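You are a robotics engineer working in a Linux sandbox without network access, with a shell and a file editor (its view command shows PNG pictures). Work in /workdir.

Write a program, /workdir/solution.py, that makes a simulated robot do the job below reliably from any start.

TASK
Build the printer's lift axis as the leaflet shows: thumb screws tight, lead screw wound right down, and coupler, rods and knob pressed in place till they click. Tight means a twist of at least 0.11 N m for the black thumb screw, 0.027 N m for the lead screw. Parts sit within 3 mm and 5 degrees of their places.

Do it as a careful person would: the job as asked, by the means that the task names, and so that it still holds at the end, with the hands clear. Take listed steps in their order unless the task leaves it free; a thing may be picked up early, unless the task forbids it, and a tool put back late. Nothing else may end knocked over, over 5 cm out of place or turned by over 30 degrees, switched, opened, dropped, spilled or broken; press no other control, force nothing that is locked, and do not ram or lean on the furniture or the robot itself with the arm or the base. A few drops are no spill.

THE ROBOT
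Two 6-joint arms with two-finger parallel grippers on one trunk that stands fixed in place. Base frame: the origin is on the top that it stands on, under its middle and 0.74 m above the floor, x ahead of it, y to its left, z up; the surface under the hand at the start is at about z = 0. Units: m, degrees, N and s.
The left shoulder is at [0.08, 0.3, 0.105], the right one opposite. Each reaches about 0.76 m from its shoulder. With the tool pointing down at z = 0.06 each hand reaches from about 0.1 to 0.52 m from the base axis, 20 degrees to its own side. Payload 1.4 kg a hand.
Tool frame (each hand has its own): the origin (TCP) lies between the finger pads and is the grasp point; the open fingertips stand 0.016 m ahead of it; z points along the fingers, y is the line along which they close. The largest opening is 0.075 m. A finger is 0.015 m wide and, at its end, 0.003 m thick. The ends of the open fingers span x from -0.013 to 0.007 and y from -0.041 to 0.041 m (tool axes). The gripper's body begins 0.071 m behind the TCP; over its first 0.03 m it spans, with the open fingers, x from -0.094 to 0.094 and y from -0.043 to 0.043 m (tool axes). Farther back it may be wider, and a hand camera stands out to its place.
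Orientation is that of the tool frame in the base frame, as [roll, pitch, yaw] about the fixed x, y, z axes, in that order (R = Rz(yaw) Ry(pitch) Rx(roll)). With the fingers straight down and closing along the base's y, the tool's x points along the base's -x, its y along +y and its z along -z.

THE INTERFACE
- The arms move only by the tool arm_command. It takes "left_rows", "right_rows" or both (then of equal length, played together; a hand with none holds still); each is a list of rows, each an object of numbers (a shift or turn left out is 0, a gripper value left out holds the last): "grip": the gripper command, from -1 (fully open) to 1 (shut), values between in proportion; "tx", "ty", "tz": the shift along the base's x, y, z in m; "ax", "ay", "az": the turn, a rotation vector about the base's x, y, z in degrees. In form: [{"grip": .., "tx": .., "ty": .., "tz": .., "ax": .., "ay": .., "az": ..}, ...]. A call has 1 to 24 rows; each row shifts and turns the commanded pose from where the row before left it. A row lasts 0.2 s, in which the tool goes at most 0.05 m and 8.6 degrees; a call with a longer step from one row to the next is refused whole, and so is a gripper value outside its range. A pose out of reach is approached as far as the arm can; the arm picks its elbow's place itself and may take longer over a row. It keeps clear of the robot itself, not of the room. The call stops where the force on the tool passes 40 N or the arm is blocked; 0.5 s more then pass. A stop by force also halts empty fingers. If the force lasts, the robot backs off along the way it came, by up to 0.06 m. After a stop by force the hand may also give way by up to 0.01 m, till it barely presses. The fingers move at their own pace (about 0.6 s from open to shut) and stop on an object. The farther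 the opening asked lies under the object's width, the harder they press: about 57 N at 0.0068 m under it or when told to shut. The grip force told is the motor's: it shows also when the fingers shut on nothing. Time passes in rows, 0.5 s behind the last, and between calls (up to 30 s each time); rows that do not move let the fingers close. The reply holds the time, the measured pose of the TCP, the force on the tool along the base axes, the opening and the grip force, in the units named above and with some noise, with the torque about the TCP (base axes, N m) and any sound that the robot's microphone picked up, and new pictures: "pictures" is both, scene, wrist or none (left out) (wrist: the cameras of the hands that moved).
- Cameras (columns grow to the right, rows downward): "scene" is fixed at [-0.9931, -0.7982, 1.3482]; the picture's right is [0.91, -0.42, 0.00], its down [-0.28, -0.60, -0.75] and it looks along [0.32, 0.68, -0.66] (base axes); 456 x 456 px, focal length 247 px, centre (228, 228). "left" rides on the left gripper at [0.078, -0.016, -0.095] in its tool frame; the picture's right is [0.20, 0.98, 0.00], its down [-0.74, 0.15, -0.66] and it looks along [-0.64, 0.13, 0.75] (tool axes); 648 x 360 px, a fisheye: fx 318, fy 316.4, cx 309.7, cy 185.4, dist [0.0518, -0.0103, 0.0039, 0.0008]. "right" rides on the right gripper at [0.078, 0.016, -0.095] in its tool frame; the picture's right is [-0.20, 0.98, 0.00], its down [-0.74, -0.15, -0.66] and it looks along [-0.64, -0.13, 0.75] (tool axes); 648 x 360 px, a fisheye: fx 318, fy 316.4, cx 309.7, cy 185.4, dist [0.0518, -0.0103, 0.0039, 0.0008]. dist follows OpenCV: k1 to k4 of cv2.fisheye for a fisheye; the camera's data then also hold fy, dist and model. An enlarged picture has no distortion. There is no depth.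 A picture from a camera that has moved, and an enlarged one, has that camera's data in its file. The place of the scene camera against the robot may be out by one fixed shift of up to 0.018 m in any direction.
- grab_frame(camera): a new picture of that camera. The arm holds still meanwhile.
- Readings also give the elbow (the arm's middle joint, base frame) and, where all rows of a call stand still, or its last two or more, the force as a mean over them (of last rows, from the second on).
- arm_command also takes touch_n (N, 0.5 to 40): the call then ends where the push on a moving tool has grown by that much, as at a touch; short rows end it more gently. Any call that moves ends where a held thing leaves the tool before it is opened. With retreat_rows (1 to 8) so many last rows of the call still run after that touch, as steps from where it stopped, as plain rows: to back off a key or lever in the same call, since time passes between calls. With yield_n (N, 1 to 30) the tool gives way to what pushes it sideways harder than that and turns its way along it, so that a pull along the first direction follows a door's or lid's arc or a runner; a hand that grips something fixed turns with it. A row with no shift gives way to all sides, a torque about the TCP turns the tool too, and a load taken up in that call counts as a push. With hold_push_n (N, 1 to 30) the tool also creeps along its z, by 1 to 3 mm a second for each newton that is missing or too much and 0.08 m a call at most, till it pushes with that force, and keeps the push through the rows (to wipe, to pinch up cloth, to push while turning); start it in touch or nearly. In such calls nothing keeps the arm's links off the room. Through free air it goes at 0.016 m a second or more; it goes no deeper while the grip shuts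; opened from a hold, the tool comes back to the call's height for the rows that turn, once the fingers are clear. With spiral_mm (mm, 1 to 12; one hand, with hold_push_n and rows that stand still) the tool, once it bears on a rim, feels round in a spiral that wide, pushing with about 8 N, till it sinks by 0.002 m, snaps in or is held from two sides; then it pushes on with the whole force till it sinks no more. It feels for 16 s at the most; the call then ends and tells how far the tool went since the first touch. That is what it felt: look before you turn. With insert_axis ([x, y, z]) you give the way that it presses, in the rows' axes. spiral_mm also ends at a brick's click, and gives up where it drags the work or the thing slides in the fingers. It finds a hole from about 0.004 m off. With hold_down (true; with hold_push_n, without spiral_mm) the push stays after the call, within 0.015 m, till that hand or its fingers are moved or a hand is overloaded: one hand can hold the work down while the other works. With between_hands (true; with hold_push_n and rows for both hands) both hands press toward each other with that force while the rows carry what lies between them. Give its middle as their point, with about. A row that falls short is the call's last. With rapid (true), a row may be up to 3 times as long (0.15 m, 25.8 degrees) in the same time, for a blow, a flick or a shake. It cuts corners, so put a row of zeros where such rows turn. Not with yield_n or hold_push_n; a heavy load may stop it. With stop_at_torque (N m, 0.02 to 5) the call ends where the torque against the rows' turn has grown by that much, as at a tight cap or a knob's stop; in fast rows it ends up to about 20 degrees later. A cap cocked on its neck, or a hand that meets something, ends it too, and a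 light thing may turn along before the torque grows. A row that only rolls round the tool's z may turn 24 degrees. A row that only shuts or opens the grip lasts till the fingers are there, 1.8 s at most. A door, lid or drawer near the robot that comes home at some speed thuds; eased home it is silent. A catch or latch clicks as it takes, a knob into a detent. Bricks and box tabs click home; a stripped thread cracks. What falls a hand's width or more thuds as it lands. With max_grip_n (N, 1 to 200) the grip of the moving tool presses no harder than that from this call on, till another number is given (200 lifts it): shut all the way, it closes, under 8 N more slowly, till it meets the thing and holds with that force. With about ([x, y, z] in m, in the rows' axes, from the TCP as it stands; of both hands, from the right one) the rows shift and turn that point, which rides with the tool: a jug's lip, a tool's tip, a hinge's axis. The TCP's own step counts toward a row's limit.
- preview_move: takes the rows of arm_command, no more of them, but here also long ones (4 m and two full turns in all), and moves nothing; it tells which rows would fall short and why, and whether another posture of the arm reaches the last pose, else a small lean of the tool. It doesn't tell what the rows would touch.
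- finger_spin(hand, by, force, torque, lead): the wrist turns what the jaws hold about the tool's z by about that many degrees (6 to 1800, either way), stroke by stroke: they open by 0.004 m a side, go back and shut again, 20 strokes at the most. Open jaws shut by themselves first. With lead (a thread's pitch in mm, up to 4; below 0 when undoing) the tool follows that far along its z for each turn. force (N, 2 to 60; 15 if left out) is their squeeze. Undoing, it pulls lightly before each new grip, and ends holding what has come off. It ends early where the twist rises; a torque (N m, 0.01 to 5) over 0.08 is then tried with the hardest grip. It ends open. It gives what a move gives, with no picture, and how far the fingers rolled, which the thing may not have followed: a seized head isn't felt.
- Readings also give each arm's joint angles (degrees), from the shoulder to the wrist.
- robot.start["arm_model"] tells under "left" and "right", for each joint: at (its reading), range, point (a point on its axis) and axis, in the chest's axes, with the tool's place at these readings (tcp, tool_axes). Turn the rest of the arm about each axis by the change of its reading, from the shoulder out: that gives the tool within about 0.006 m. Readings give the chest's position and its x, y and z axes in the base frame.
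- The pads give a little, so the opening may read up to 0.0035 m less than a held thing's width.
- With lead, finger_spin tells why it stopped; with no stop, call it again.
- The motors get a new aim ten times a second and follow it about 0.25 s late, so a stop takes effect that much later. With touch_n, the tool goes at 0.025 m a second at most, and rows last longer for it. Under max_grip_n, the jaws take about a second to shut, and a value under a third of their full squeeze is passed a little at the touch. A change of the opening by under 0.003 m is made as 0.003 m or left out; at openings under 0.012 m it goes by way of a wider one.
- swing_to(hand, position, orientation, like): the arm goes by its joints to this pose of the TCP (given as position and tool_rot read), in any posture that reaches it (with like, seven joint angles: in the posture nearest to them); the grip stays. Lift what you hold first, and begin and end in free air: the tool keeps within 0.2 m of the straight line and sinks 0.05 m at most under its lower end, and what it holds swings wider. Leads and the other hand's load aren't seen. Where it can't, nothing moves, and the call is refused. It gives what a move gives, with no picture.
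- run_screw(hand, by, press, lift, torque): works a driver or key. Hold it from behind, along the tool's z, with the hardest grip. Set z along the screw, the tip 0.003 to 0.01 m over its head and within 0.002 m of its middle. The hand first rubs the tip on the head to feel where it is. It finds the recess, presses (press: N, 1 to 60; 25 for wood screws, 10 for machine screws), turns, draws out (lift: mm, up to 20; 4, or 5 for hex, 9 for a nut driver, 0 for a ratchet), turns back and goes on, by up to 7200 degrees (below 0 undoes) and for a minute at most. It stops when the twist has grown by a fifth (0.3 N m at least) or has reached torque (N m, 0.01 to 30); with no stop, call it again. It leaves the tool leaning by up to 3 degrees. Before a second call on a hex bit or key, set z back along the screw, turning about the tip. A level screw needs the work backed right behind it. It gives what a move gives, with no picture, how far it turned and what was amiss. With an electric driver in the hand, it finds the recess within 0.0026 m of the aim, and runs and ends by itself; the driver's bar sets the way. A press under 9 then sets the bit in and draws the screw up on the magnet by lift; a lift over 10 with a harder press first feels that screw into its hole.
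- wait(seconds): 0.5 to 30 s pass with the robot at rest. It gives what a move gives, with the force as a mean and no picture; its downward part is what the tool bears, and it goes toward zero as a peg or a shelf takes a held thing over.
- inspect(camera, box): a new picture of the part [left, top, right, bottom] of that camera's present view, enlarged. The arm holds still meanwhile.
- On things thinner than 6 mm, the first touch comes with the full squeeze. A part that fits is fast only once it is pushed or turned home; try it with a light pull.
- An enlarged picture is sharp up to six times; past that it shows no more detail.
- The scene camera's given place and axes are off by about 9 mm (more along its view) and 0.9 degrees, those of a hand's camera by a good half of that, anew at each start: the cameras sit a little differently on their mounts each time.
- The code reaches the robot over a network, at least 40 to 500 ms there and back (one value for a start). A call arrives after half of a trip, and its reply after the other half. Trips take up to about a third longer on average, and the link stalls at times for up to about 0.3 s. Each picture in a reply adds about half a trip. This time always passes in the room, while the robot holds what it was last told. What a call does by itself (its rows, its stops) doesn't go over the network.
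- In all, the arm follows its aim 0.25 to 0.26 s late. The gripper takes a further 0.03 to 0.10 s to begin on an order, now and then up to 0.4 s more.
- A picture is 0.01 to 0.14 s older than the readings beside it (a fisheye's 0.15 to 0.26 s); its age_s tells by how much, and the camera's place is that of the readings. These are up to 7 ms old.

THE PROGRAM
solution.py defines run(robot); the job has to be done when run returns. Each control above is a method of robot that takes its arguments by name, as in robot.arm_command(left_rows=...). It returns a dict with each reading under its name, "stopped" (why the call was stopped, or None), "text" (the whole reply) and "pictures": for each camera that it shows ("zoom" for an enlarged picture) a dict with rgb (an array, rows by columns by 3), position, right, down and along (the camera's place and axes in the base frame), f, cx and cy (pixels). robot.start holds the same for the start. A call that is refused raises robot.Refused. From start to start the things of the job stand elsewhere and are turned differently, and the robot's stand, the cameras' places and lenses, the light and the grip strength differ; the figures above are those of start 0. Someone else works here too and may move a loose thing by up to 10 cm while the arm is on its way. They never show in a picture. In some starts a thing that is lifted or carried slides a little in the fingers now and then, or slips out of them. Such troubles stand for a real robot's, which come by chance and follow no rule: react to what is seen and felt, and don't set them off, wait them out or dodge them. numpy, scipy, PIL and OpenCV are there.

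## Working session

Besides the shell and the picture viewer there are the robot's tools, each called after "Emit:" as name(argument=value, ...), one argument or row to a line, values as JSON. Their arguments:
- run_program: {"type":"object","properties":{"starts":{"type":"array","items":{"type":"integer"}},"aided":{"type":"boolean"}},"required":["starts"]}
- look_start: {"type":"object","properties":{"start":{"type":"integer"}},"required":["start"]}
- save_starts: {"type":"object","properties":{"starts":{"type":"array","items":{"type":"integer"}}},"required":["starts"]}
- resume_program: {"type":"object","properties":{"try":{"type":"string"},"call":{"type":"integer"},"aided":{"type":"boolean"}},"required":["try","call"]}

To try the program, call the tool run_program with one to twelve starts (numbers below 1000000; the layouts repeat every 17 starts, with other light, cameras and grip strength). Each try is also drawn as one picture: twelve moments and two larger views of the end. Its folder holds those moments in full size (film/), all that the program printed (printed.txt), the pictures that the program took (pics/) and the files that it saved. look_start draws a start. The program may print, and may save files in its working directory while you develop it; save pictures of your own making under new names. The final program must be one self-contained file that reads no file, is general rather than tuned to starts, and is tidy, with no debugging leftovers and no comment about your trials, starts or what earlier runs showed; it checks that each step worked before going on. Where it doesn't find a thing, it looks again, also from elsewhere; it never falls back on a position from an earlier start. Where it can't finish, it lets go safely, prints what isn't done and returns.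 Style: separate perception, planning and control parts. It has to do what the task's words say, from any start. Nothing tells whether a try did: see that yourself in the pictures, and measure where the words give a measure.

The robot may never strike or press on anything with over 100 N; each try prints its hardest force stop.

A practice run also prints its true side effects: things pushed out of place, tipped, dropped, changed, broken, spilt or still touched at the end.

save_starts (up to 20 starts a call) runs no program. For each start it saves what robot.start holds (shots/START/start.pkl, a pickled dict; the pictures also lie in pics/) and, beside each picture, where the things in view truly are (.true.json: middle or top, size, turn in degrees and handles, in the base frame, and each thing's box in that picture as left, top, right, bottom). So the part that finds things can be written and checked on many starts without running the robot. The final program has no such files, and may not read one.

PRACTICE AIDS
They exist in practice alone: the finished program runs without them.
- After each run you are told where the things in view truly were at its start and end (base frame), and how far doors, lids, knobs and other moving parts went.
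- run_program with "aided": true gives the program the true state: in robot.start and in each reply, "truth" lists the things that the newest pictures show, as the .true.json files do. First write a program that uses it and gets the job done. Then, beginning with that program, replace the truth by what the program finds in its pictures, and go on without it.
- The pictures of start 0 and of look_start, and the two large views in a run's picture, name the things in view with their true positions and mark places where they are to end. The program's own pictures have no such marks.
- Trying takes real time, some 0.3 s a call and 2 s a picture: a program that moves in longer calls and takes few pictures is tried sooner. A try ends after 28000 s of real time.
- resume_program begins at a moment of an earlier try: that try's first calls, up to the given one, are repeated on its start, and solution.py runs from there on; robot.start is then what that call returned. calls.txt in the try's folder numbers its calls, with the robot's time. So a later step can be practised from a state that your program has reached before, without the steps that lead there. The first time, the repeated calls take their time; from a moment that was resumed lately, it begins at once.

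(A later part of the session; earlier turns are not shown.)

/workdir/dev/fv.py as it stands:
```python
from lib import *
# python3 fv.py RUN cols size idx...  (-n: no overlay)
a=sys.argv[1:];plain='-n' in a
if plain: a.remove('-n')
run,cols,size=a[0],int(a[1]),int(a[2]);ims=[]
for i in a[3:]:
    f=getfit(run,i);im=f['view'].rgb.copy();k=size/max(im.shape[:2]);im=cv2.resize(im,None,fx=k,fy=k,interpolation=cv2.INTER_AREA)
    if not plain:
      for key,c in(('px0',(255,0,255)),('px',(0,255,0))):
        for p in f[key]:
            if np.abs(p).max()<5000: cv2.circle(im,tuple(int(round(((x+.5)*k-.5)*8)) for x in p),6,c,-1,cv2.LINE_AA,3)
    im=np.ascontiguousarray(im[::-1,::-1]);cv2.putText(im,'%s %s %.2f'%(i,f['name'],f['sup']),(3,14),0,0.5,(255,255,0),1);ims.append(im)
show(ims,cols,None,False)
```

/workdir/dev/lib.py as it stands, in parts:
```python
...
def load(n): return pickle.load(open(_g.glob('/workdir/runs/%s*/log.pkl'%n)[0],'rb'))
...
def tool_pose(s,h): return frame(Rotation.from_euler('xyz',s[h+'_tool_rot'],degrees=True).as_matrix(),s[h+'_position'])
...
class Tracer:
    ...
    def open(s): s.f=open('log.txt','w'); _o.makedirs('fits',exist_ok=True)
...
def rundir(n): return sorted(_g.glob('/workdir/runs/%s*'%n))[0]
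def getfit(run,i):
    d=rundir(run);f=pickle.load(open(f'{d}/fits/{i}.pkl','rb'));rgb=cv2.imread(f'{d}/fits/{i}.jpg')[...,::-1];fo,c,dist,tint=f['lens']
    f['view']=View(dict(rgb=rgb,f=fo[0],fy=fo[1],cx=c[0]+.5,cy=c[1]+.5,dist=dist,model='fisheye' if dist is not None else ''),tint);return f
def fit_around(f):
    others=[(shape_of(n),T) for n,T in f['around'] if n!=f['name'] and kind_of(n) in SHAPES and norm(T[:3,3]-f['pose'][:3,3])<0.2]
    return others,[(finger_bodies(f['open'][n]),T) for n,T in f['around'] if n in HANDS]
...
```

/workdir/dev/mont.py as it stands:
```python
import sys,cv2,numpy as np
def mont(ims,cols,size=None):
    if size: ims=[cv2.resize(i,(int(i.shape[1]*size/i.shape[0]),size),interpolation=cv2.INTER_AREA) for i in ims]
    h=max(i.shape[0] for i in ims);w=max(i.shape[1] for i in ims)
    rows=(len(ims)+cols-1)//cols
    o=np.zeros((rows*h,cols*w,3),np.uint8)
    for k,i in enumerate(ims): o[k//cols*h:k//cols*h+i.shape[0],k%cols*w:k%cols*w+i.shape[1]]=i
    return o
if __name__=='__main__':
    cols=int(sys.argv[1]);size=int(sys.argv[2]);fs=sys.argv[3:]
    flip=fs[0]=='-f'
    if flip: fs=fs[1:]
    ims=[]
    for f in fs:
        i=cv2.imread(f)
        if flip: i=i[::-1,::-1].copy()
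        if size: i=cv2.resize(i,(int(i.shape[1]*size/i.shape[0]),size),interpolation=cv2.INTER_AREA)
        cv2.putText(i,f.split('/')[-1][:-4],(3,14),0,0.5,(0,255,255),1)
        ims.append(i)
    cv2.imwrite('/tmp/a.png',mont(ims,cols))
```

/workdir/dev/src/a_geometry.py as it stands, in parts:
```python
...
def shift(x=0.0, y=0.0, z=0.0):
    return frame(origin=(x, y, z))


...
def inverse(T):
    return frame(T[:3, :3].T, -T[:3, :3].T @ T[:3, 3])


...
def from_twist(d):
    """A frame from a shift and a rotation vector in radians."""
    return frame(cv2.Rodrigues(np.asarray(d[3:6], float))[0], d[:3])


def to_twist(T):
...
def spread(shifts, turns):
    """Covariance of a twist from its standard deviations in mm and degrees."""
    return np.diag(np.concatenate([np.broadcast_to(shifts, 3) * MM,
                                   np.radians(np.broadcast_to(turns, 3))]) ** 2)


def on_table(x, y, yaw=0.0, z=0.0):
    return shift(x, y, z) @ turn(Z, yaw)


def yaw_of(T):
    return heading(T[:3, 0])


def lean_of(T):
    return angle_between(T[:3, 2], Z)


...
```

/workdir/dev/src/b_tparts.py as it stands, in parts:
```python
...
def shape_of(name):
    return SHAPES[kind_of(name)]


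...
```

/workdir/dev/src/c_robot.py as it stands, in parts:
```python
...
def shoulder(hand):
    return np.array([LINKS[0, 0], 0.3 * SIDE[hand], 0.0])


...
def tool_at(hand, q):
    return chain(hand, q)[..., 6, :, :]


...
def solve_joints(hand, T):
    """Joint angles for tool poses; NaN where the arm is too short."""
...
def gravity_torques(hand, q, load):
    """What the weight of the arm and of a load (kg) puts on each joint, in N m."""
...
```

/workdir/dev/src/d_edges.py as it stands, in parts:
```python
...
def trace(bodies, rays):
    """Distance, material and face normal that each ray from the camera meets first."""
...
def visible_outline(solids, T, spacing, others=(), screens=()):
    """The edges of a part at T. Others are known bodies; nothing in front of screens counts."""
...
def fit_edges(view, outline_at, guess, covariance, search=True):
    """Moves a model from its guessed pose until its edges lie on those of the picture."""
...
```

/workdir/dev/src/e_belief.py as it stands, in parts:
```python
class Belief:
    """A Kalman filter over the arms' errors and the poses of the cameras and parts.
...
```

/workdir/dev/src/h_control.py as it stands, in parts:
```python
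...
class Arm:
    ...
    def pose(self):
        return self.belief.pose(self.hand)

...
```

Emit:
run_program(
  starts=[3,8],
  aided=true,
)

```text
start 3: the program ran to its end; ended at 403 s after 249 calls; force stops 0; side effects: none; picture: runs/010_start3/film.png
truly, at the start (base frame, m): axis foot middle [0.283, -0.061, 0.023], turned -80.0 degrees; lift motor middle [0.391, 0.055, 0.03], turned -92.0 degrees; motor strap middle [0.255, 0.181, 0.004], turned -116.0 degrees; stop sleeve middle [0.231, -0.181, 0.03], turned -173.0 degrees; stop sleeve middle [0.191, 0.071, 0.03], turned -48.0 degrees; brass bushing middle [0.386, -0.072, 0.012], turned 156.0 degrees; lift carriage middle [0.284, -0.264, 0.01], turned -143.0 degrees; top block middle [0.067, -0.129, 0.009], turned -137.0 degrees; black thumb screw middle [0.412, -0.262, 0.026], turned 90.0 degrees; guide rod middle [0.412, -0.136, 0.09], turned 90.0 degrees; black thumb screw middle [0.406, -0.354, 0.009], turned -76.0 degrees; guide rod middle [0.412, -0.178, 0.09], turned 90.0 degrees; shaft coupler middle [0.268, 0.073, 0.01], turned 39.0 degrees; lead screw middle [0.412, -0.22, 0.073], turned 90.0 degrees; jog knob middle [0.318, 0.083, 0.009], turned 126.0 degrees; filament drive wheel middle [0.38, 0.372, 0.009], turned 90.0 degrees
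truly, at the end (base frame, m): axis foot middle [0.283, -0.061, 0.023], turned -80.0 degrees; lift motor middle [0.391, 0.055, 0.03], turned -92.0 degrees; motor strap middle [0.255, 0.181, 0.004], turned -116.0 degrees; stop sleeve middle [0.231, -0.181, 0.03], turned -173.0 degrees; brass bushing middle [0.17, -0.144, 0.012], turned 88.0 degrees; stop sleeve middle [0.191, 0.071, 0.03], turned -48.0 degrees; brass bushing middle [0.386, -0.072, 0.012], turned 156.0 degrees; lift carriage middle [0.284, -0.264, 0.01], turned -143.0 degrees; top block middle [0.067, -0.129, 0.009], turned -137.0 degrees; black thumb screw middle [0.412, -0.262, 0.026], turned 90.0 degrees; guide rod middle [0.412, -0.136, 0.09], turned 90.0 degrees; black thumb screw middle [0.406, -0.354, 0.009], turned -76.0 degrees; guide rod middle [0.412, -0.178, 0.09], turned 90.0 degrees; shaft coupler middle [0.268, 0.073, 0.01], turned 39.0 degrees; lead screw middle [0.412, -0.22, 0.073], turned 90.0 degrees; jog knob middle [0.318, 0.083, 0.009], turned 126.0 degrees

start 8: the program ran to its end; ended at 385 s after 242 calls; force stops 0; side effects: none; picture: runs/010_start8/film.png
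truly, at the start (base frame, m): axis foot middle [0.288, -0.011, 0.023], turned -166.0 degrees; lift motor middle [0.192, 0.141, 0.03], turned 108.0 degrees; motor strap middle [0.271, 0.264, 0.004], turned -93.0 degrees; stop sleeve middle [0.419, 0.02, 0.03], turned 160.0 degrees; brass bushing middle [0.402, 0.074, 0.012], turned -123.0 degrees; brass bushing middle [0.233, 0.368, 0.012], turned -93.0 degrees; lift carriage middle [0.144, -0.123, 0.01], turned 7.0 degrees; top block middle [0.258, -0.209, 0.009], turned -66.0 degrees; black thumb screw middle [0.486, -0.252, 0.009], turned -49.0 degrees; guide rod middle [0.412, -0.036, 0.09], turned 90.0 degrees; black thumb screw middle [0.494, -0.276, 0.009], turned -42.0 degrees; guide rod middle [0.412, -0.078, 0.09], turned 90.0 degrees; shaft coupler middle [0.456, 0.28, 0.01], turned -139.0 degrees; lead screw middle [0.412, -0.12, 0.073], turned 90.0 degrees; jog knob middle [0.314, 0.139, 0.009], turned 86.0 degrees; filament drive wheel middle [0.38, 0.472, 0.009], turned 90.0 degrees
truly, at the end (base frame, m): axis foot middle [0.288, -0.011, 0.023], turned -166.0 degrees; lift motor middle [0.192, 0.141, 0.03], turned 108.0 degrees; motor strap middle [0.271, 0.264, 0.004], turned -93.0 degrees; stop sleeve middle [0.419, 0.02, 0.03], turned 160.0 degrees; brass bushing middle [0.402, 0.074, 0.012], turned -123.0 degrees; stop sleeve middle [0.133, 0.048, 0.03], turned -66.0 degrees; lift carriage middle [0.144, -0.123, 0.01], turned 7.0 degrees; top block middle [0.258, -0.209, 0.009], turned -66.0 degrees; black thumb screw middle [0.569, -0.174, 0.008], turned -50.0 degrees; guide rod middle [0.412, -0.036, 0.09], turned 90.0 degrees; black thumb screw middle [0.571, -0.192, 0.009], turned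 -42.0 degrees; guide rod middle [0.412, -0.078, 0.09], turned 90.0 degrees; shaft coupler middle [0.456, 0.28, 0.01], turned -139.0 degrees; lead screw middle [0.412, -0.12, 0.073], turned 90.0 degrees; jog knob middle [0.314, 0.139, 0.009], turned 86.0 degrees; ring gear middle [0.264, 0.576, 0.015], turned -82.0 degrees
```

```bash
cd /workdir; cut -c1-230 runs/010_start3/log.txt | head -90; grep -E "errors" runs/010_start8/log.txt | cut -c1-330
```

```text
[8 10] fit#0 right right sup 0.96 n 180 surprise 2.3  [ 2.4  3.  -5.8  0.3  0.5  0.1]
[11 13] fit#1 right foot sup 0.82 n 486 surprise 2.6  [-6.6  4.5  0.5  2.   0.   0.6]
[13 16] fit#2 right foot sup 0.37 n 453 surprise 3.0 BAD [-4.4 -0.   4.3  0.9  1.3  0.2]
[15 19] fit#3 right foot sup 0.89 n 443 surprise 3.8  [-0.6 -1.1  3.3  0.3  0.2 -0.6]
[17 22] fit#4 right foot sup 0.88 n 434 surprise 2.4  [-1.4 -2.4 -2.1 -0.5 -0.  -0.1]
[19 24] fit#5 right foot sup 0.66 n 379 surprise 2.9  [ 1.2  1.6 -0.9  0.2  0.2  0. ]
[22 32] fit#6 right foot sup 0.56 n 401 surprise 2.2  [ 1.9 -0.1 -0.8 -0.  -0.4 -0.2]
[24 35] fit#7 right foot sup 0.86 n 440 surprise 1.9  [-1.1 -0.1 -0.2 -0.   0.1  0.2]
[24 35] right errors [[-2.45, 0.9, -0.3, 2.67, -0.73, -0.54], [0.0, 0.02, 0.15, 0.16, 0.31, 0.7], [-0.09, -0.01, -0.0, 0.02, 0.08, -0.09], [-0.03, -0.01, -0.0, 0.02, 0.0, 0.06]] mount [ 0.0757  0.0126 -0.0871] sd [0.0009 0.0009 0.
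[27 42] fit#8 left left sup 0.90 n 180 surprise 1.1  [ 2.5  2.   0.8 -0.1 -0.2 -0.3]
[30 46] fit#9 left foot sup 0.85 n 473 surprise 2.4  [ 6.9 -1.3  3.6 -4.2 -2.6  3.4]
[32 48] fit#10 left foot sup 0.81 n 441 surprise 1.6  [ 2.2  0.5  1.1  0.1 -0.3 -0.3]
[34 51] fit#11 left foot sup 0.76 n 456 surprise 2.5  [ 1.3  2.3  1.3 -0.2 -0.5  0.4]
[36 53] fit#12 left foot sup 0.51 n 458 surprise 2.9  [-2.  -2.4 -1.2 -0.6  0.4 -0.1]
[38 56] fit#13 left foot sup 0.81 n 392 surprise 3.0  [ 0.5  0.8  1.7  0.1 -0.1  0. ]
[41 64] fit#14 left foot sup 0.92 n 398 surprise 2.5  [-0.4 -0.4 -1.4  0.   0.1 -0. ]
[43 66] fit#15 left foot sup 0.82 n 444 surprise 2.1  [ 0.3  0.4  0.9  0.   0.  -0. ]
[43 66] left errors [[-2.73, -0.73, -0.36, -1.73, -3.9, 1.87], [0.0, 0.13, 0.13, 0.4, 0.89, 0.7], [-0.13, -0.01, 0.02, -0.02, 0.01, 0.03], [0.01, 0.01, 0.01, -0.01, 0.03, -0.04]] mount [ 0.0739 -0.0187 -0.0962] sd [0.0007 0.0006 0
[44 71] CHECKPOINT cal 44
[52 80] settle xy [0.61 0.64 0.15 0.72 0.55 0.9  0.87 0.45] z [-0.  -0.5 -0.3  0.4 -0.4 -1.1  0.7 -0.4]
[61 90] settle xy [2.13 0.89 1.   0.54 0.49 1.9  0.42 0.49] z [ 0.8  0.4 -0.2 -0.3  0.1  0.4  0.4  1.6]
[69 99] settle xy [0.53 0.6  0.97 0.54 0.21 0.33 1.16 1.05] z [-0.7 -0.7 -0.5  0.5  0.5  0.2 -0.4  0.1]
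[77 108] settle xy [1.25 0.86 0.47 0.6  0.9  0.43 1.1  1.2 ] z [-0.4  0.2  0.3 -0.4  1.4 -0.5  0.4 -0.3]
[86 119] settle xy [0.78 0.29 0.09 0.25 0.21 0.19 0.42 1.1 ] z [ 1.5  0.1 -0.1  0.9 -0.6 -0.   0.7  0.2]
[94 128] settle xy [1.81 0.5  0.46 0.59 0.83 0.83 0.97 0.54] z [-0.3  0.4 -0.7 -0.  -0.4 -0.   1.5 -0.2]
[102 137] settle xy [1.01 0.71 0.4  1.39 0.42 0.15 0.4  0.47] z [-1.6 -0.9  0.2  0.3 -0.   0.4  0.8  0.6]
[110 146] settle xy [0.17 0.42 1.04 0.95 0.58 0.18 0.62 0.42] z [-0.3 -0.4  0.  -0.2 -0.8  0.1  0.5  0.1]
[118 156] settle xy [0.49 0.83 0.99 0.8  0.27 0.59 0.47 1.  ] z [-0.7 -0.5 -0.  -0.  -0.1  0.4 -0.4  1. ]
[126 164] settle xy [1.31 1.14 0.77 0.45 0.76 0.47 0.83 0.19] z [-1.2 -0.3  0.1  0.   0.1 -0.1  1.8  0.4]
[128 167] fit#16 right sleeve 1 sup 0.27 n 167 surprise 1.3 BAD [ 0.9  0.8 -0.1 -0.1 -0.  -0. ]
[131 173] fit#17 right sleeve 1 sup 0.05 n 168 surprise 1.9 BAD [ 1.   1.9 -0.6  0.1 -0.  -0. ]
[134 180] fit#18 right sleeve 1 sup 0.10 n 167 surprise 0.5 BAD [-0.6 -0.4  0.  -0.   0.   0. ]
[136 182] fit#19 right bushing 1 sup 0.05 n 174 surprise 1.2 BAD [ 1.1  1.2 -0.4  0.1 -0.1  0. ]
[139 190] fit#20 right bushing 1 sup 0.02 n 148 surprise 0.8 BAD [ 1.1 -0.5  0.1 -0.  -0.   0. ]
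[142 195] fit#21 right bushing 1 sup 0.09 n 179 surprise 1.5 BAD [-2.2  0.6  0.3 -0.   0.1 -0.1]
[145 198] fit#22 right carriage sup 0.46 n 224 surprise 4.2  [-0.  -2.  -1.7 -0.   0.1 -1.9]
[148 205] fit#23 right carriage sup 0.38 n 244 surprise 1.2 BAD [-0.3 -0.4  0.4 -0.1  0.  -0.1]
[151 214] fit#24 right carriage sup 0.36 n 257 surprise 1.7 BAD [ 0.4  0.5  0.5  0.  -0.1 -0.2]
[154 218] fit#25 right top block sup 0.03 n 214 surprise 0.9 BAD [ 0.9  0.6 -0.3  0.1 -0.   0. ]
[158 226] fit#26 right top block sup 0.19 n 221 surprise 2.4 BAD [ 0.6 -2.3 -0.6 -0.3  0.  -1.7]
[158 226] NO ROUTE
[162 233] fit#27 right screw 1 sup 0.21 n 106 surprise 0.2 BAD [ 0.2  0.2 -0.1  0.  -0.   0. ]
[164 238] fit#28 right screw 1 sup 0.30 n 82 surprise 1.9 BAD [ 2.1 -1.1  0.8 -0.1 -0.1  0.1]
[167 247] fit#29 right screw 1 sup 0.19 n 80 surprise 0.9 BAD [ 0.8 -0.6 -0.4  0.   0.   0. ]
[171 252] fit#30 right rod 1 sup 0.32 n 119 surprise 1.9 BAD [ 2.2 -0.6 -0.6  0.1  0.   0.1]
[174 259] fit#31 right rod 1 sup 0.53 n 72 surprise 0.9  [ 0.8  0.3  0.3  0.1 -0.1 -0. ]
[176 262] fit#32 right rod 1 sup 0.44 n 117 surprise 2.3 BAD [-0.3  0.6 -1.1  0.1  0.5  0.2]
[178 264] fit#33 right screw 2 sup 0.14 n 189 surprise 1.8 BAD [ 2.8 -2.4 -0.9  0.4  1.1 -0.1]
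[181 272] fit#34 right screw 2 sup 0.02 n 67 surprise 1.4 BAD [-0.8 -2.5 -1.3  1.  -0.2 -0.1]
[185 280] fit#35 right screw 2 sup 0.12 n 127 surprise 2.1 BAD [ 3.3 -1.4  2.8 -0.5 -0.2 -0.1]
[187 282] fit#36 right rod 2 sup 0.44 n 85 surprise 2.3 BAD [-1.3 -2.7  0.3 -0.4  0.   0. ]
[189 288] fit#37 right rod 2 sup 0.29 n 120 surprise 1.5 BAD [-1.   0.7 -0.5  0.3  0.2  0.1]
[191 292] fit#38 right rod 2 sup 0.34 n 120 surprise 0.7 BAD [ 0.2 -0.3  0.2 -0.   0.1  0. ]
[193 293] fit#39 right lead screw sup 0.14 n 99 surprise 0.3 BAD [-0.1  0.  -0.1  0.   0.1  0. ]
[195 296] fit#40 right lead screw sup 0.58 n 99 surprise 2.0  [-1.2 -1.4 -0.3  0.2 -0.1 -0.1]
[198 304] fit#41 right lead screw sup 0.43 n 74 surprise 3.7 BAD [ 1.1  0.9  0.6 -0.4 -0.1  0.1]
[200 305] fit#42 right stand sup 0.49 n 164 surprise 3.6  [-0.9  3.7 -0.7  0.2  0.  -1.7]
[204 313] fit#43 right stand sup 0.08 n 327 surprise 0.8 BAD [-0.3 -0.5  0.2  0.  -0.1 -0.2]
[206 316] fit#44 right stand sup 0.31 n 320 surprise 1.6 BAD [-0.9 -0.9  0.5 -0.1 -0.1 -0.2]
[209 323] fit#45 left motor sup 0.59 n 352 surprise 3.1  [ 3.3 -1.2 -0.5  0.  -0.1 -1.2]
[211 327] fit#46 left motor sup 0.31 n 358 surprise 2.9 BAD [-2.  -1.6  0.3 -0.1  0.1 -0.2]
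[215 336] fit#47 left motor sup 0.32 n 242 surprise 2.0 BAD [ 1.6  0.8 -0.  -0.1 -0.1 -0.3]
[218 340] fit#48 left strap sup 0.94 n 239 surprise 2.9  [-0.1  3.6  0.4  0.3 -0.1 -1.5]
[221 348] fit#49 left strap sup 0.54 n 244 surprise 3.4  [ 1.9  0.6 -0.9 -0.2  0.  -0.3]
[223 351] fit#50 left strap sup 0.93 n 205 surprise 2.4  [-0.6  0.5 -0.6 -0.1  0.1 -0.2]
[226 355] fit#51 left sleeve 2 sup 0.86 n 167 surprise 1.4  [ 0.3  0.5  0.  -0.2  0.1  0. ]
[228 360] fit#52 left sleeve 2 sup 0.88 n 168 surprise 2.1  [-0.2  0.2 -0.   0.2 -0.3 -0.1]
[231 367] fit#53 left sleeve 2 sup 0.81 n 167 surprise 2.7  [ 0.7  0.2  1.  -0.1 -0.1  0.1]
[234 370] fit#54 left coupler sup 0.16 n 134 surprise 0.5 BAD [-0.7  0.2  0.6 -0.2 -0.3 -0. ]
[237 377] fit#55 left coupler sup 0.23 n 134 surprise 2.1 BAD [-3.1 -1.1 -1.   0.9 -2.4 -0. ]
[239 381] fit#56 left coupler sup 0.18 n 100 surprise 0.7 BAD [ 0.  -0.3 -0.5 -1.   0.7  0. ]
[241 382] fit#57 left knob sup 0.84 n 150 surprise 1.5  [-1.5  0.8  0.5 -0.   0.  -0.1]
[243 386] fit#58 left knob sup 0.75 n 149 surprise 3.8  [-2.   1.6 -0.8  0.1  0.1 -0.1]
[246 394] fit#59 left knob sup 0.73 n 148 surprise 1.1  [ 0.1 -0.3 -0.4  0.  -0.   0. ]
[249 403] CHECKPOINT end 249
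[24 34] right errors [[0.01, -0.02, -0.34, 0.23, 1.34, 2.12], [0.0, 0.07, 0.13, 0.05, 0.5, 0.68], [-0.14, 0.0, -0.0, 0.03, -0.0, -0.01], [-0.02, -0.01, 0.01, 0.03, -0.01, 0.07]] mount [ 0.0805  0.016  -0.0929] sd [0.0009 0.0007 0.0007 0.0021 0.0016 0.0053]
[43 62] left errors [[-0.2, 0.86, -0.99, 0.89, -2.78, -0.73], [0.0, 0.03, 0.09, 0.38, 0.34, 0.72], [-0.13, -0.01, 0.02, -0.0, 0.04, -0.03], [0.02, -0.04, -0.02, 0.01, 0.0, -0.0]] mount [ 0.0793 -0.0165 -0.1017] sd [0.0007 0.0006 0.0005 0.002  0.0019 0.0045]
```

```bash
cd /workdir/dev; python3 fv.py 010_start3 5 320 2 16 17 19 20 23 25 27 28 30 33 39 42 44 46 54 55 56 49 59
```

```text
(no output)
```

View /tmp/a.png

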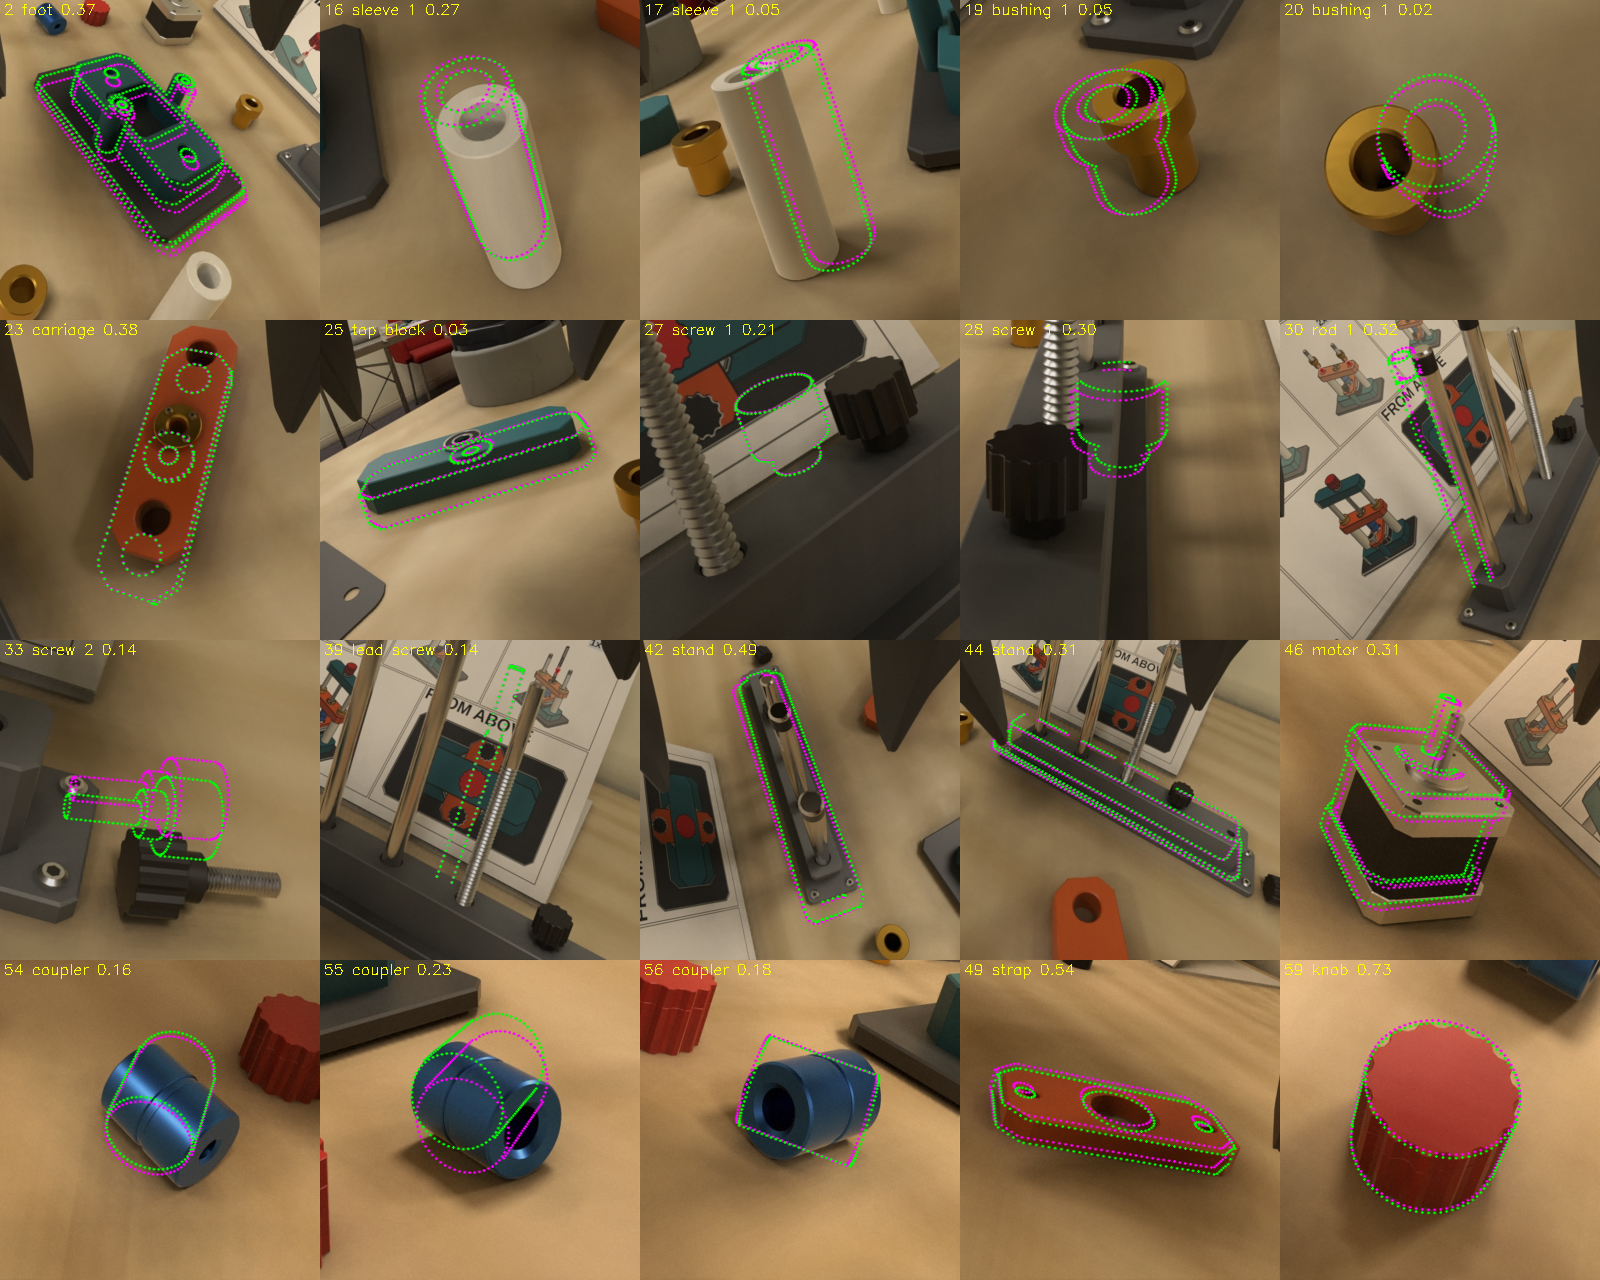

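```bash
cd /workdir/dev; python3 - <<'E'
from lib import *
for i in list(range(1,8))+list(range(16,27)):
    f=getfit('010_start3',i);S=shape_of(f['name']);best=None
    for tr in range(6):
        G=f['guess']@from_twist(np.random.default_rng(tr).normal(size=6)*[.006,.006,.004,0,0,0.02]*(tr>0))
        r=fit_edges(f['view'],lambda T:visible_outline(S,T,0.002,(),fit_around(f)[1]),G,spread(6,[0.7,0.7,1.5]))
        if best is None or r.support>best.support: best=r
    W=f['cam']@best.pose;W0=f['cam']@f['guess']
    print(i,f['name'],round(best.support,2),'world',((W-W0)[:3,3]*1e3).round(1),np.degrees(to_twist(W@inverse(W0))[3:]).round(1),'q',f['q'].round(0))
E
```

```text
1 foot 0.81 world [3.4 7.3 0.5] [ 0.4 -2.   0.6] q [ 33. -12.  98.  82. -15.  -6.]
2 foot 0.88 world [-2.6  6.2  6. ] [ 0.9 -0.5 -0.2] q [ 78. -23. 114.  73.  24.   2.]
3 foot 0.9 world [-1.4  0.3  3.6] [ 0.2 -0.4 -0.7] q [ 53. -26. 124.  51.   4.  38.]
4 foot 0.91 world [-2.4  0.9 -2.2] [-0.3  0.3 -0.3] q [ 73.  -3. 104.  68.  27. 108.]
5 foot 0.88 world [ 1.7 -1.7 -2.4] [ 0.5  0.3 -0. ] q [ 31.   4.  93.  74. -18. 104.]
6 foot 0.76 world [ 0.3 -2.7 -0.9] [-0.   0.2 -0.2] q [ 32. -22. 122.  56. -18. -98.]
7 foot 0.9 world [-0.3  1.1 -0.4] [-0.   0.2  0.3] q [  65.    2.   95.   76.   18. -109.]
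16 sleeve 1 0.96 world [-8.5 -2.8 -1.5] [0.3 0.2 0.5] q [ 27. -19. 128.  55.  -4.  22.]
17 sleeve 1 0.93 world [-11.3  -3.6  -2.4] [0.1 0.4 0.5] q [  13.    4.  113.   82.  -34. -114.]
18 sleeve 1 0.98 world [-9.1 -3.7 -1.2] [-0.5  0.2  0.5] q [ 71.   1. 112.  85.  35. 114.]
19 bushing 1 0.78 world [-2.3 -9.9 -5. ] [-0.5 -0.5  0. ] q [ 50.  17.  90.  62.  27. 101.]
20 bushing 1 0.95 world [-5.  -9.4 -3.9] [0.5 1.6 1.3] q [  47.   30.   70.   81.    8. -108.]
21 bushing 1 0.8 world [-1.9 -8.5 -3. ] [-0.7 -0.5  0.5] q [ 38. -12. 131.  17.  -2. -15.]
22 carriage 0.82 world [-13.8  -6.7  -1. ] [-0.4  0.9 -2.1] q [ 27. -13. 129.  49.  10. -25.]
23 carriage 0.88 world [-12.7  -8.4  -0.3] [ 1.6  0.2 -0. ] q [ -1. -28. 136.  54.  -8. 115.]
24 carriage 0.8 world [-13.4 -10.1   0.6] [ 0.5  0.8 -0.1] q [ -28.  -42.  147.   59.  -40. -113.]
25 top block 0.58 world [-5.8 -1.7  5. ] [ 0.2  0.7 -1.7] q [  40.  -15.  132.   79.  -37. -106.]
26 top block 0.47 world [-5.6 10.   3.4] [ 0.2  0.3 -2. ] q [136. -14. 130.  77.  36. 109.]
```

```bash
cd /workdir/dev; python3 - <<'E'
from lib import *
for ck in('cal','end'):
    d=pickle.load(open(rundir('010_start3')+'/%s.ck'%ck,'rb'));b=Belief();b.__dict__.update(d['b'])
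    print(b.errors['right'].round(2),b.local['right camera'][:3,3],b.local['foot'][:3,3],yaw_of(b.local['foot']))
    if ck=='cal':
      for i in range(1,8):
        f=getfit('010_start3',i);b.reading['right']=f['q'];b.play['right']=f['play']
        W=b.pose('right camera')@f['pose'];print(i,W[:3,3],round(yaw_of(W),2),round(lean_of(W),2))
E
grep -n "reply" ../runs/010_start3/log.txt | head
```

```text
[[-2.62  1.11 -0.51  2.88 -0.75 -0.45]
 [ 0.    0.01  0.15  0.2   0.38  0.7 ]
 [-0.09 -0.02 -0.    0.02  0.07 -0.09]
 [-0.   -0.   -0.    0.    0.    0.  ]] [ 0.0757  0.0126 -0.0871] [ 0.2808 -0.0641 -0.    ] -81.72336853113802
1 [ 0.281  -0.063  -0.0002] -81.52 0.57
2 [ 0.283  -0.0635  0.0002] -81.13 0.82
3 [ 0.2811 -0.0637  0.0002] -81.61 0.16
4 [ 0.2806 -0.0643  0.0002] -81.83 0.05
5 [ 0.2811 -0.064   0.0002] -81.77 0.26
6 [ 0.2809 -0.0649 -0.0004] -81.84 0.22
7 [ 0.2807 -0.064  -0.0002] -81.62 0.09
[[-2.48  1.49 -0.97  3.06 -0.69 -0.83]
 [ 0.   -0.01  0.15  0.25  0.46  0.69]
 [-0.1  -0.01 -0.02  0.04  0.1  -0.08]
 [ 0.   -0.   -0.   -0.   -0.   -0.  ]] [ 0.0756  0.0123 -0.0872] [ 0.2809 -0.0631  0.0005] -81.20483548798467
```

```bash
cd /workdir/dev; python3 errfit.py | grep -v "   off\|   grav" | cut -c1-260; python3 - <<'E'
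from lib import *
L=load('008_start3');print([t for t in L[0]['truth'] if t['name']=='axis foot'],[t for t in L[-1]['truth'] if t['name']=='axis foot'])
E
```

```text
6 left 33 raw tool err mean [ 2.8  1.  12.2  0.5  2.1  2.5] sd [1.6 2.3 1.6 1.1 0.3 0.4]
   hyst rms [0.47 1.09 0.96 0.16 0.2  0.23] off [ 0.3  0.5 -3.6  1.  -1.1  3. ] cam [-2.7 -1.9  8.1  0.1 -0.1  0.1] k [-0.    0.09  0.64  0.12  0.69 -0.53] hy [-0.26 -0.08 -0.05 -0.03 -0.13 -0.11]
6 right 33 raw tool err mean [-3.4  4.2 -1.   0.9 -1.3  0.2] sd [5.  2.9 1.1 0.9 0.5 0.4]
   hyst rms [0.49 0.57 0.6  0.17 0.13 0.19] off [ 1.7 -1.4  3.1 -2.4  0.1  0.1] cam [ 0.8  2.9 -4.7 -0.5 -0.2 -0.2] k [ 0.    0.17 -0.29  1.08  0.49 -0.32] hy [-0.2  -0.04 -0.05 -0.11 -0.08 -0.1 ]
15 left 33 raw tool err mean [-1.5 -7.4 12.2  1.5 -0.8 -7. ] sd [3.4 2.  2.  0.5 0.7 0.2]
   hyst rms [0.53 0.57 0.32 0.18 0.16 0.15] off [ 0.7 -2.6  3.1 -1.2  2.  -6.4] cam [ 0.8 -1.3 10.3  0.3 -0.1 -0.2] k [-0.    0.18 -0.11  0.41  1.58 -0.24] hy [-0.27 -0.04 -0.02 -0.02 -0.09 -0.05]
15 right 31 raw tool err mean [-17.7   3.5   5.6   1.6  -4.   -4.1] sd [15.8 11.1  3.2  4.   2.   1. ]
   hyst rms [0.49 0.98 0.78 0.21 0.22 0.12] off [ 5.2 -1.6  2.5 -7.  -0.4 -3.2] cam [-4.4  2.3  3.7 -0.   0.   0.1] k [-0.    0.15 -0.16  0.44  0.38  0.12] hy [-0.18 -0.02 -0.    0.02 -0.05 -0.09]
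3 left 33 raw tool err mean [-4.5 -6.5  3.  -3.  -0.1  2.9] sd [3.9 3.6 1.8 1.3 2.8 0.3]
   hyst rms [0.36 0.72 0.63 0.17 0.12 0.15] off [-2.6 -1.1 -0.8 -1.7 -4.2  1.1] cam [-4.2  1.9  2.   0.4  0.2  0.4] k [0.   0.11 0.31 0.31 0.69 0.09] hy [-0.25 -0.02 -0.01 -0.   -0.09 -0.09]
3 right 33 raw tool err mean [  5.1 -10.7  10.9  -0.5   2.7   0.3] sd [6.8 6.  3.1 2.7 1.1 1.1]
   hyst rms [0.84 0.64 0.58 0.14 0.17 0.14] off [-2.   1.5 -2.9  3.4 -0.7 -0.5] cam [-1.8 -3.6  8.5 -0.5  0.1  0.1] k [-0.   -0.03  0.47  0.41  1.02 -0.08] hy [-0.23 -0.07 -0.02 -0.05 -0.08 -0.02]
13 left 31 raw tool err mean [-7.8 -9.8  3.5  0.8 -3.7 -1.8] sd [10.5  7.4  2.9  2.6  1.8  0.8]
   hyst rms [0.94 0.56 0.36 0.17 0.11 0.18] off [-1.3 -2.2  2.1 -4.4  2.7 -1.4] cam [ 3.8 -2.3  2.6 -0.3 -0.2 -0.4] k [ 0.    0.17 -0.14  0.81  1.51  0.15] hy [-0.17  0.01  0.02  0.   -0.02 -0.05]
13 right 32 raw tool err mean [ 0.9 -4.7  3.5  2.4  1.1 -3.1] sd [1.7 1.  1.7 1.  2.3 0.2]
   hyst rms [0.51 0.74 0.71 0.12 0.14 0.15] off [ 1.3  0.3 -1.2 -0.3  3.1 -2.2] cam [-0.5  0.1  0.5  0.2 -0.5 -0.5] k [-0.    0.04  0.3   0.52  0.08 -0.23] hy [-0.25 -0.05 -0.09 -0.11 -0.04 -0.13]
[{'name': 'axis foot', 'centre': [0.283, -0.061, 0.023], 'size': [0.15, 0.086, 0.045], 'yaw': -80.0, 'tilt': 0, 'foot_top_z': [0.0, 0.045]}] [{'name': 'axis foot', 'centre': [0.283, -0.061, 0.023], 'size': [0.15, 0.086, 0.045], 'yaw': -80.0, 'tilt': 0, 'foot_top_z': [0.0, 0.045]}]
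```

```bash
cd /workdir/dev; cat > errfit2.py <<'E'
from lib import *
from scipy.optimize import least_squares
R=pickle.load(open('footposes.pkl','rb'))
K=np.array([MM]*3+[np.pi/180]*3)
def prep(st,h):
    D=[r for r in R[st] if r['h']==h and r['sup']>0.7]
    tool=np.array([tool_pose(r['state'],h) for r in D]);q=solve_joints(h,tool)
    return q,gravity_torques(h,q,0),-np.clip(np.array([r['qcmd'] for r in D])-q,-0.3,0.3)/0.3,inverse(tool[0])@D[0]['cam'],D[0]['W'],np.array([r['T'] for r in D])
def run(modes):
  print('==',modes);tot=[]
  for st in R:
    for h in HANDS:
        q0,g,s,M,W,Ts=prep(st,h)
        sizes=dict(off=[3]*6,cam=[4,4,4,.5,.5,.5],sag=[.01,.3,.3,1,1,1],play=[.3]*6,base=[15,15,15,0.01,0.01,.01],tilt=[1,1],gain=[.02]*6,scale=[0.01],foot=[.3,.3,.3],tw=[1,1,1,1],ln=[5,5,5])
        keys=['off','cam','sag','play','foot']+modes;sd=np.concatenate([sizes[k] for k in keys])
        def un(x):
            o={};i=0
            for k in keys:o[k]=(x*sd)[i:i+len(sizes[k])];i+=len(sizes[k])
            return o
        def res(x,raw=False):
            p=un(x);q=q0+p['off']+p['sag']*g+p['play']*s+p.get('gain',0)*(q0-q0.mean(0))
            T=tool_at(h,q)
            if 'base' in p: T=shift(*p['base'][:3]*MM)@T
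            if 'tilt' in p: T=shift(*shoulder(h))@from_twist(np.r_[0,0,0,p['tilt'],0]*K)@shift(*-shoulder(h))@T
            Z_=Ts.copy();Z_[:,:3,3]*=1+p.get('scale',[0])[0]
            E=inverse(W@on_table(p['foot'][0]*MM,p['foot'][1]*MM,p['foot'][2]))@T@M@from_twist(p['cam']*K)@Z_
            o=np.c_[E[:,:3,3],Rotation.from_matrix(E[:,:3,:3]).as_rotvec()]/K
            return o if raw else np.r_[(o/[.4,.4,.4,.15,.15,.12]).ravel(),x]
        r=least_squares(res,np.zeros(len(sd)),loss='soft_l1');p=un(r.x);tot.append(r.cost)
        if '-v' in sys.argv: print(st,h[0],'rms',res(r.x,True).std(0).round(2),*[(k,p[k].round(3 if k in('gain','scale') else 2 if k in('sag','play') else 1).tolist()) for k in ['off','sag']+modes])
  print(np.round(tot))
if __name__=='__main__':
  for m in sys.argv[1:]:
    if m!='-v': run([k for k in m.split(',') if k])
E
python3 errfit2.py , tilt gain scale base,tilt base,gain base,scale; python3 errfit2.py -v base
```

```text
== []
[185. 125.  99. 185. 110. 142. 142. 116.]
== ['tilt']
[ 93.  74.  83. 151.  58. 118. 118.  75.]
== ['gain']
[173. 120.  93. 182. 105. 129. 134. 106.]
== ['scale']
[177. 125.  97. 185. 108. 139. 142. 112.]
== ['base', 'tilt']
[85. 68. 72. 95. 56. 83. 80. 65.]
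== ['base', 'gain']
[166. 105.  75. 121.  99.  98.  93. 104.]
== ['base', 'scale']
[170. 113.  77. 123. 100. 104.  98. 110.]
== ['base']
6 l rms [0.44 1.02 0.94 0.16 0.22 0.24] ('off', [0.3, -1.1, -1.4, 1.1, -1.0, 2.9]) ('sag', [0.0, 0.16, 0.41, 0.17, 1.0, -0.15]) ('base', [2.5, -6.0, -3.9, 0.0, 0.0, 0.0])
6 r rms [0.6  0.6  0.56 0.15 0.11 0.21] ('off', [-0.4, -0.7, 2.1, -3.1, 0.1, -0.2]) ('sag', [-0.0, 0.12, -0.06, 0.96, 0.3, -0.14]) ('base', [-9.3, 2.6, 4.2, 0.0, 0.0, 0.0])
15 l rms [0.58 0.58 0.29 0.11 0.1  0.14] ('off', [0.7, -0.9, -0.6, -0.2, 1.9, -6.3]) ('sag', [0.0, 0.1, 0.19, 0.11, 0.82, -0.07]) ('base', [-1.5, 5.2, -3.5, 0.0, 0.0, 0.0])
15 r rms [0.53 0.89 0.69 0.23 0.16 0.13] ('off', [0.2, -0.5, 0.9, -7.4, -0.4, -3.6]) ('sag', [0.0, 0.07, 0.08, 0.21, 0.03, 0.07]) ('base', [-26.1, -0.9, 2.9, 0.0, 0.0, 0.0])
3 l rms [0.35 0.69 0.69 0.13 0.11 0.14] ('off', [-1.6, -0.2, -2.3, -1.5, -4.2, 1.3]) ('sag', [0.0, 0.07, 0.42, 0.09, -0.19, 0.03]) ('base', [-8.0, -1.5, -1.9, 0.0, 0.0, 0.0])
3 r rms [0.75 0.52 0.48 0.13 0.16 0.14] ('off', [-0.6, -0.3, -0.5, 4.3, -0.8, -0.2]) ('sag', [-0.0, 0.07, 0.08, 0.73, 0.89, -0.04]) ('base', [14.5, 0.5, -8.4, 0.0, 0.0, 0.0])
13 l rms [0.9  0.46 0.35 0.11 0.11 0.18] ('off', [0.9, -0.6, -0.4, -4.2, 2.7, -1.2]) ('sag', [-0.0, 0.08, 0.1, 0.49, 1.12, 0.04]) ('base', [-20.3, 2.5, 0.6, 0.0, 0.0, 0.0])
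13 r rms [0.51 0.75 0.75 0.12 0.15 0.16] ('off', [0.9, -0.3, -0.1, -0.1, 3.1, -2.2]) ('sag', [0.0, 0.06, 0.12, 0.59, 0.11, -0.02]) ('base', [-0.8, 3.0, -2.2, 0.0, 0.0, 0.0])
[176. 114.  81. 124. 104. 104. 101. 113.]
```

```bash
cd /workdir/dev; python3 errfit2.py -v base,tilt | sed "s/('//g; s/',//g; s/, 0.0, 0.0, 0.0//; s/[,)]//g"; python3 errfit2.py base,tilt,gain base,tilt,scale
```

```text
== ['base 'tilt']
6 l rms [0.36 0.92 0.33 0.11 0.07 0.14] off [0.1 0.6 0.0 1.0 -0.1 2.5] sag [0.0 0.05 0.07 0.45 1.0 -0.11] base [8.1 -2.3 -3.4 -0.0 -0.0 0.0] tilt [0.1 -1.7]
6 r rms [0.52 0.41 0.23 0.14 0.1  0.15] off [-0.2 -0.1 1.3 -2.0 -0.7 0.1] sag [-0.0 0.1 -0.13 0.84 0.8 -0.02] base [-5.0 0.2 0.0 0.0 -0.0 0.0] tilt [-0.2 -0.9]
15 l rms [0.54 0.61 0.25 0.1  0.1  0.12] off [0.5 -0.4 0.2 -0.3 2.2 -6.4] sag [0.0 0.07 0.05 0.23 0.96 -0.05] base [0.6 6.0 -2.8 0.0 -0.0 -0.0] tilt [-0.0 -0.5]
15 r rms [0.34 0.82 0.45 0.21 0.16 0.13] off [0.4 -0.0 0.3 -6.8 -1.0 -3.3] sag [0.0 0.03 0.05 0.02 0.09 0.14] base [-22.7 -3.1 -0.4] tilt [-0.2 -0.8]
3 l rms [0.25 0.64 0.22 0.12 0.08 0.1 ] off [-1.6 -0.5 -0.4 -1.7 -3.5 1.0] sag [0.0 0.05 0.17 0.17 -0.15 0.03] base [-2.9 -0.3 -2.7 -0.0 0.0 -0.0] tilt [0.5 -0.8]
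3 r rms [0.67 0.52 0.22 0.1  0.14 0.15] off [-0.5 -0.4 0.1 4.2 -1.2 -0.1] sag [0.0 0.05 -0.03 0.75 0.83 -0.0] base [16.6 -1.9 -8.3] tilt [-0.6 -0.3]
13 l rms [0.76 0.38 0.28 0.09 0.1  0.16] off [1.0 -1.0 1.5 -4.5 3.2 -1.4] sag [-0.0 0.04 -0.21 0.47 0.36 0.09] base [-18.4 4.5 -0.2 0.0 -0.0 0.0] tilt [1.0 -0.2]
13 r rms [0.33 0.66 0.29 0.1  0.13 0.13] off [1.2 0.5 -0.8 0.7 2.3 -1.8] sag [-0.0 0.06 0.11 0.65 1.1 0.04] base [4.8 1.4 -4.9 -0.0 0.0 -0.0] tilt [0.2 -1.2]
[85. 68. 72. 95. 56. 83. 80. 65.]
== ['base', 'tilt', 'gain']
[81. 62. 67. 92. 54. 75. 73. 60.]
== ['base', 'tilt', 'scale']
[82. 67. 69. 93. 56. 82. 77. 65.]
```

```bash
cd /workdir/dev
grep -n "coupler\|motor\|stand\|carriage" ../runs/010_start8/log.txt | cut -c1-60; python3 fv.py -n 010_start3 3 480 54 55 45 47 22 43
```

```text
30:[128 161] fit#16 right carriage sup 0.90 n 173 surprise 3
31:[131 167] fit#17 right carriage sup 0.75 n 251 surprise 2
32:[135 175] fit#18 right carriage sup 0.38 n 257 surprise 3
51:[181 263] fit#37 right stand sup 0.36 n 211 surprise 1.6 
52:[184 270] fit#38 right stand sup 0.68 n 341 surprise 2.2 
53:[186 274] fit#39 right stand sup 0.75 n 331 surprise 2.8 
54:[189 280] fit#40 left motor sup 0.82 n 322 surprise 2.1  
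55:[191 285] fit#41 left motor sup 0.36 n 250 surprise 1.4 B
56:[195 294] fit#42 left motor sup 0.78 n 376 surprise 1.2  
69:[227 353] fit#55 left coupler sup 0.08 n 134 surprise 1.4
70:[230 360] fit#56 left coupler sup 0.18 n 134 surprise 2.1
71:[232 363] fit#57 left coupler sup 0.11 n 134 surprise 2.2
```

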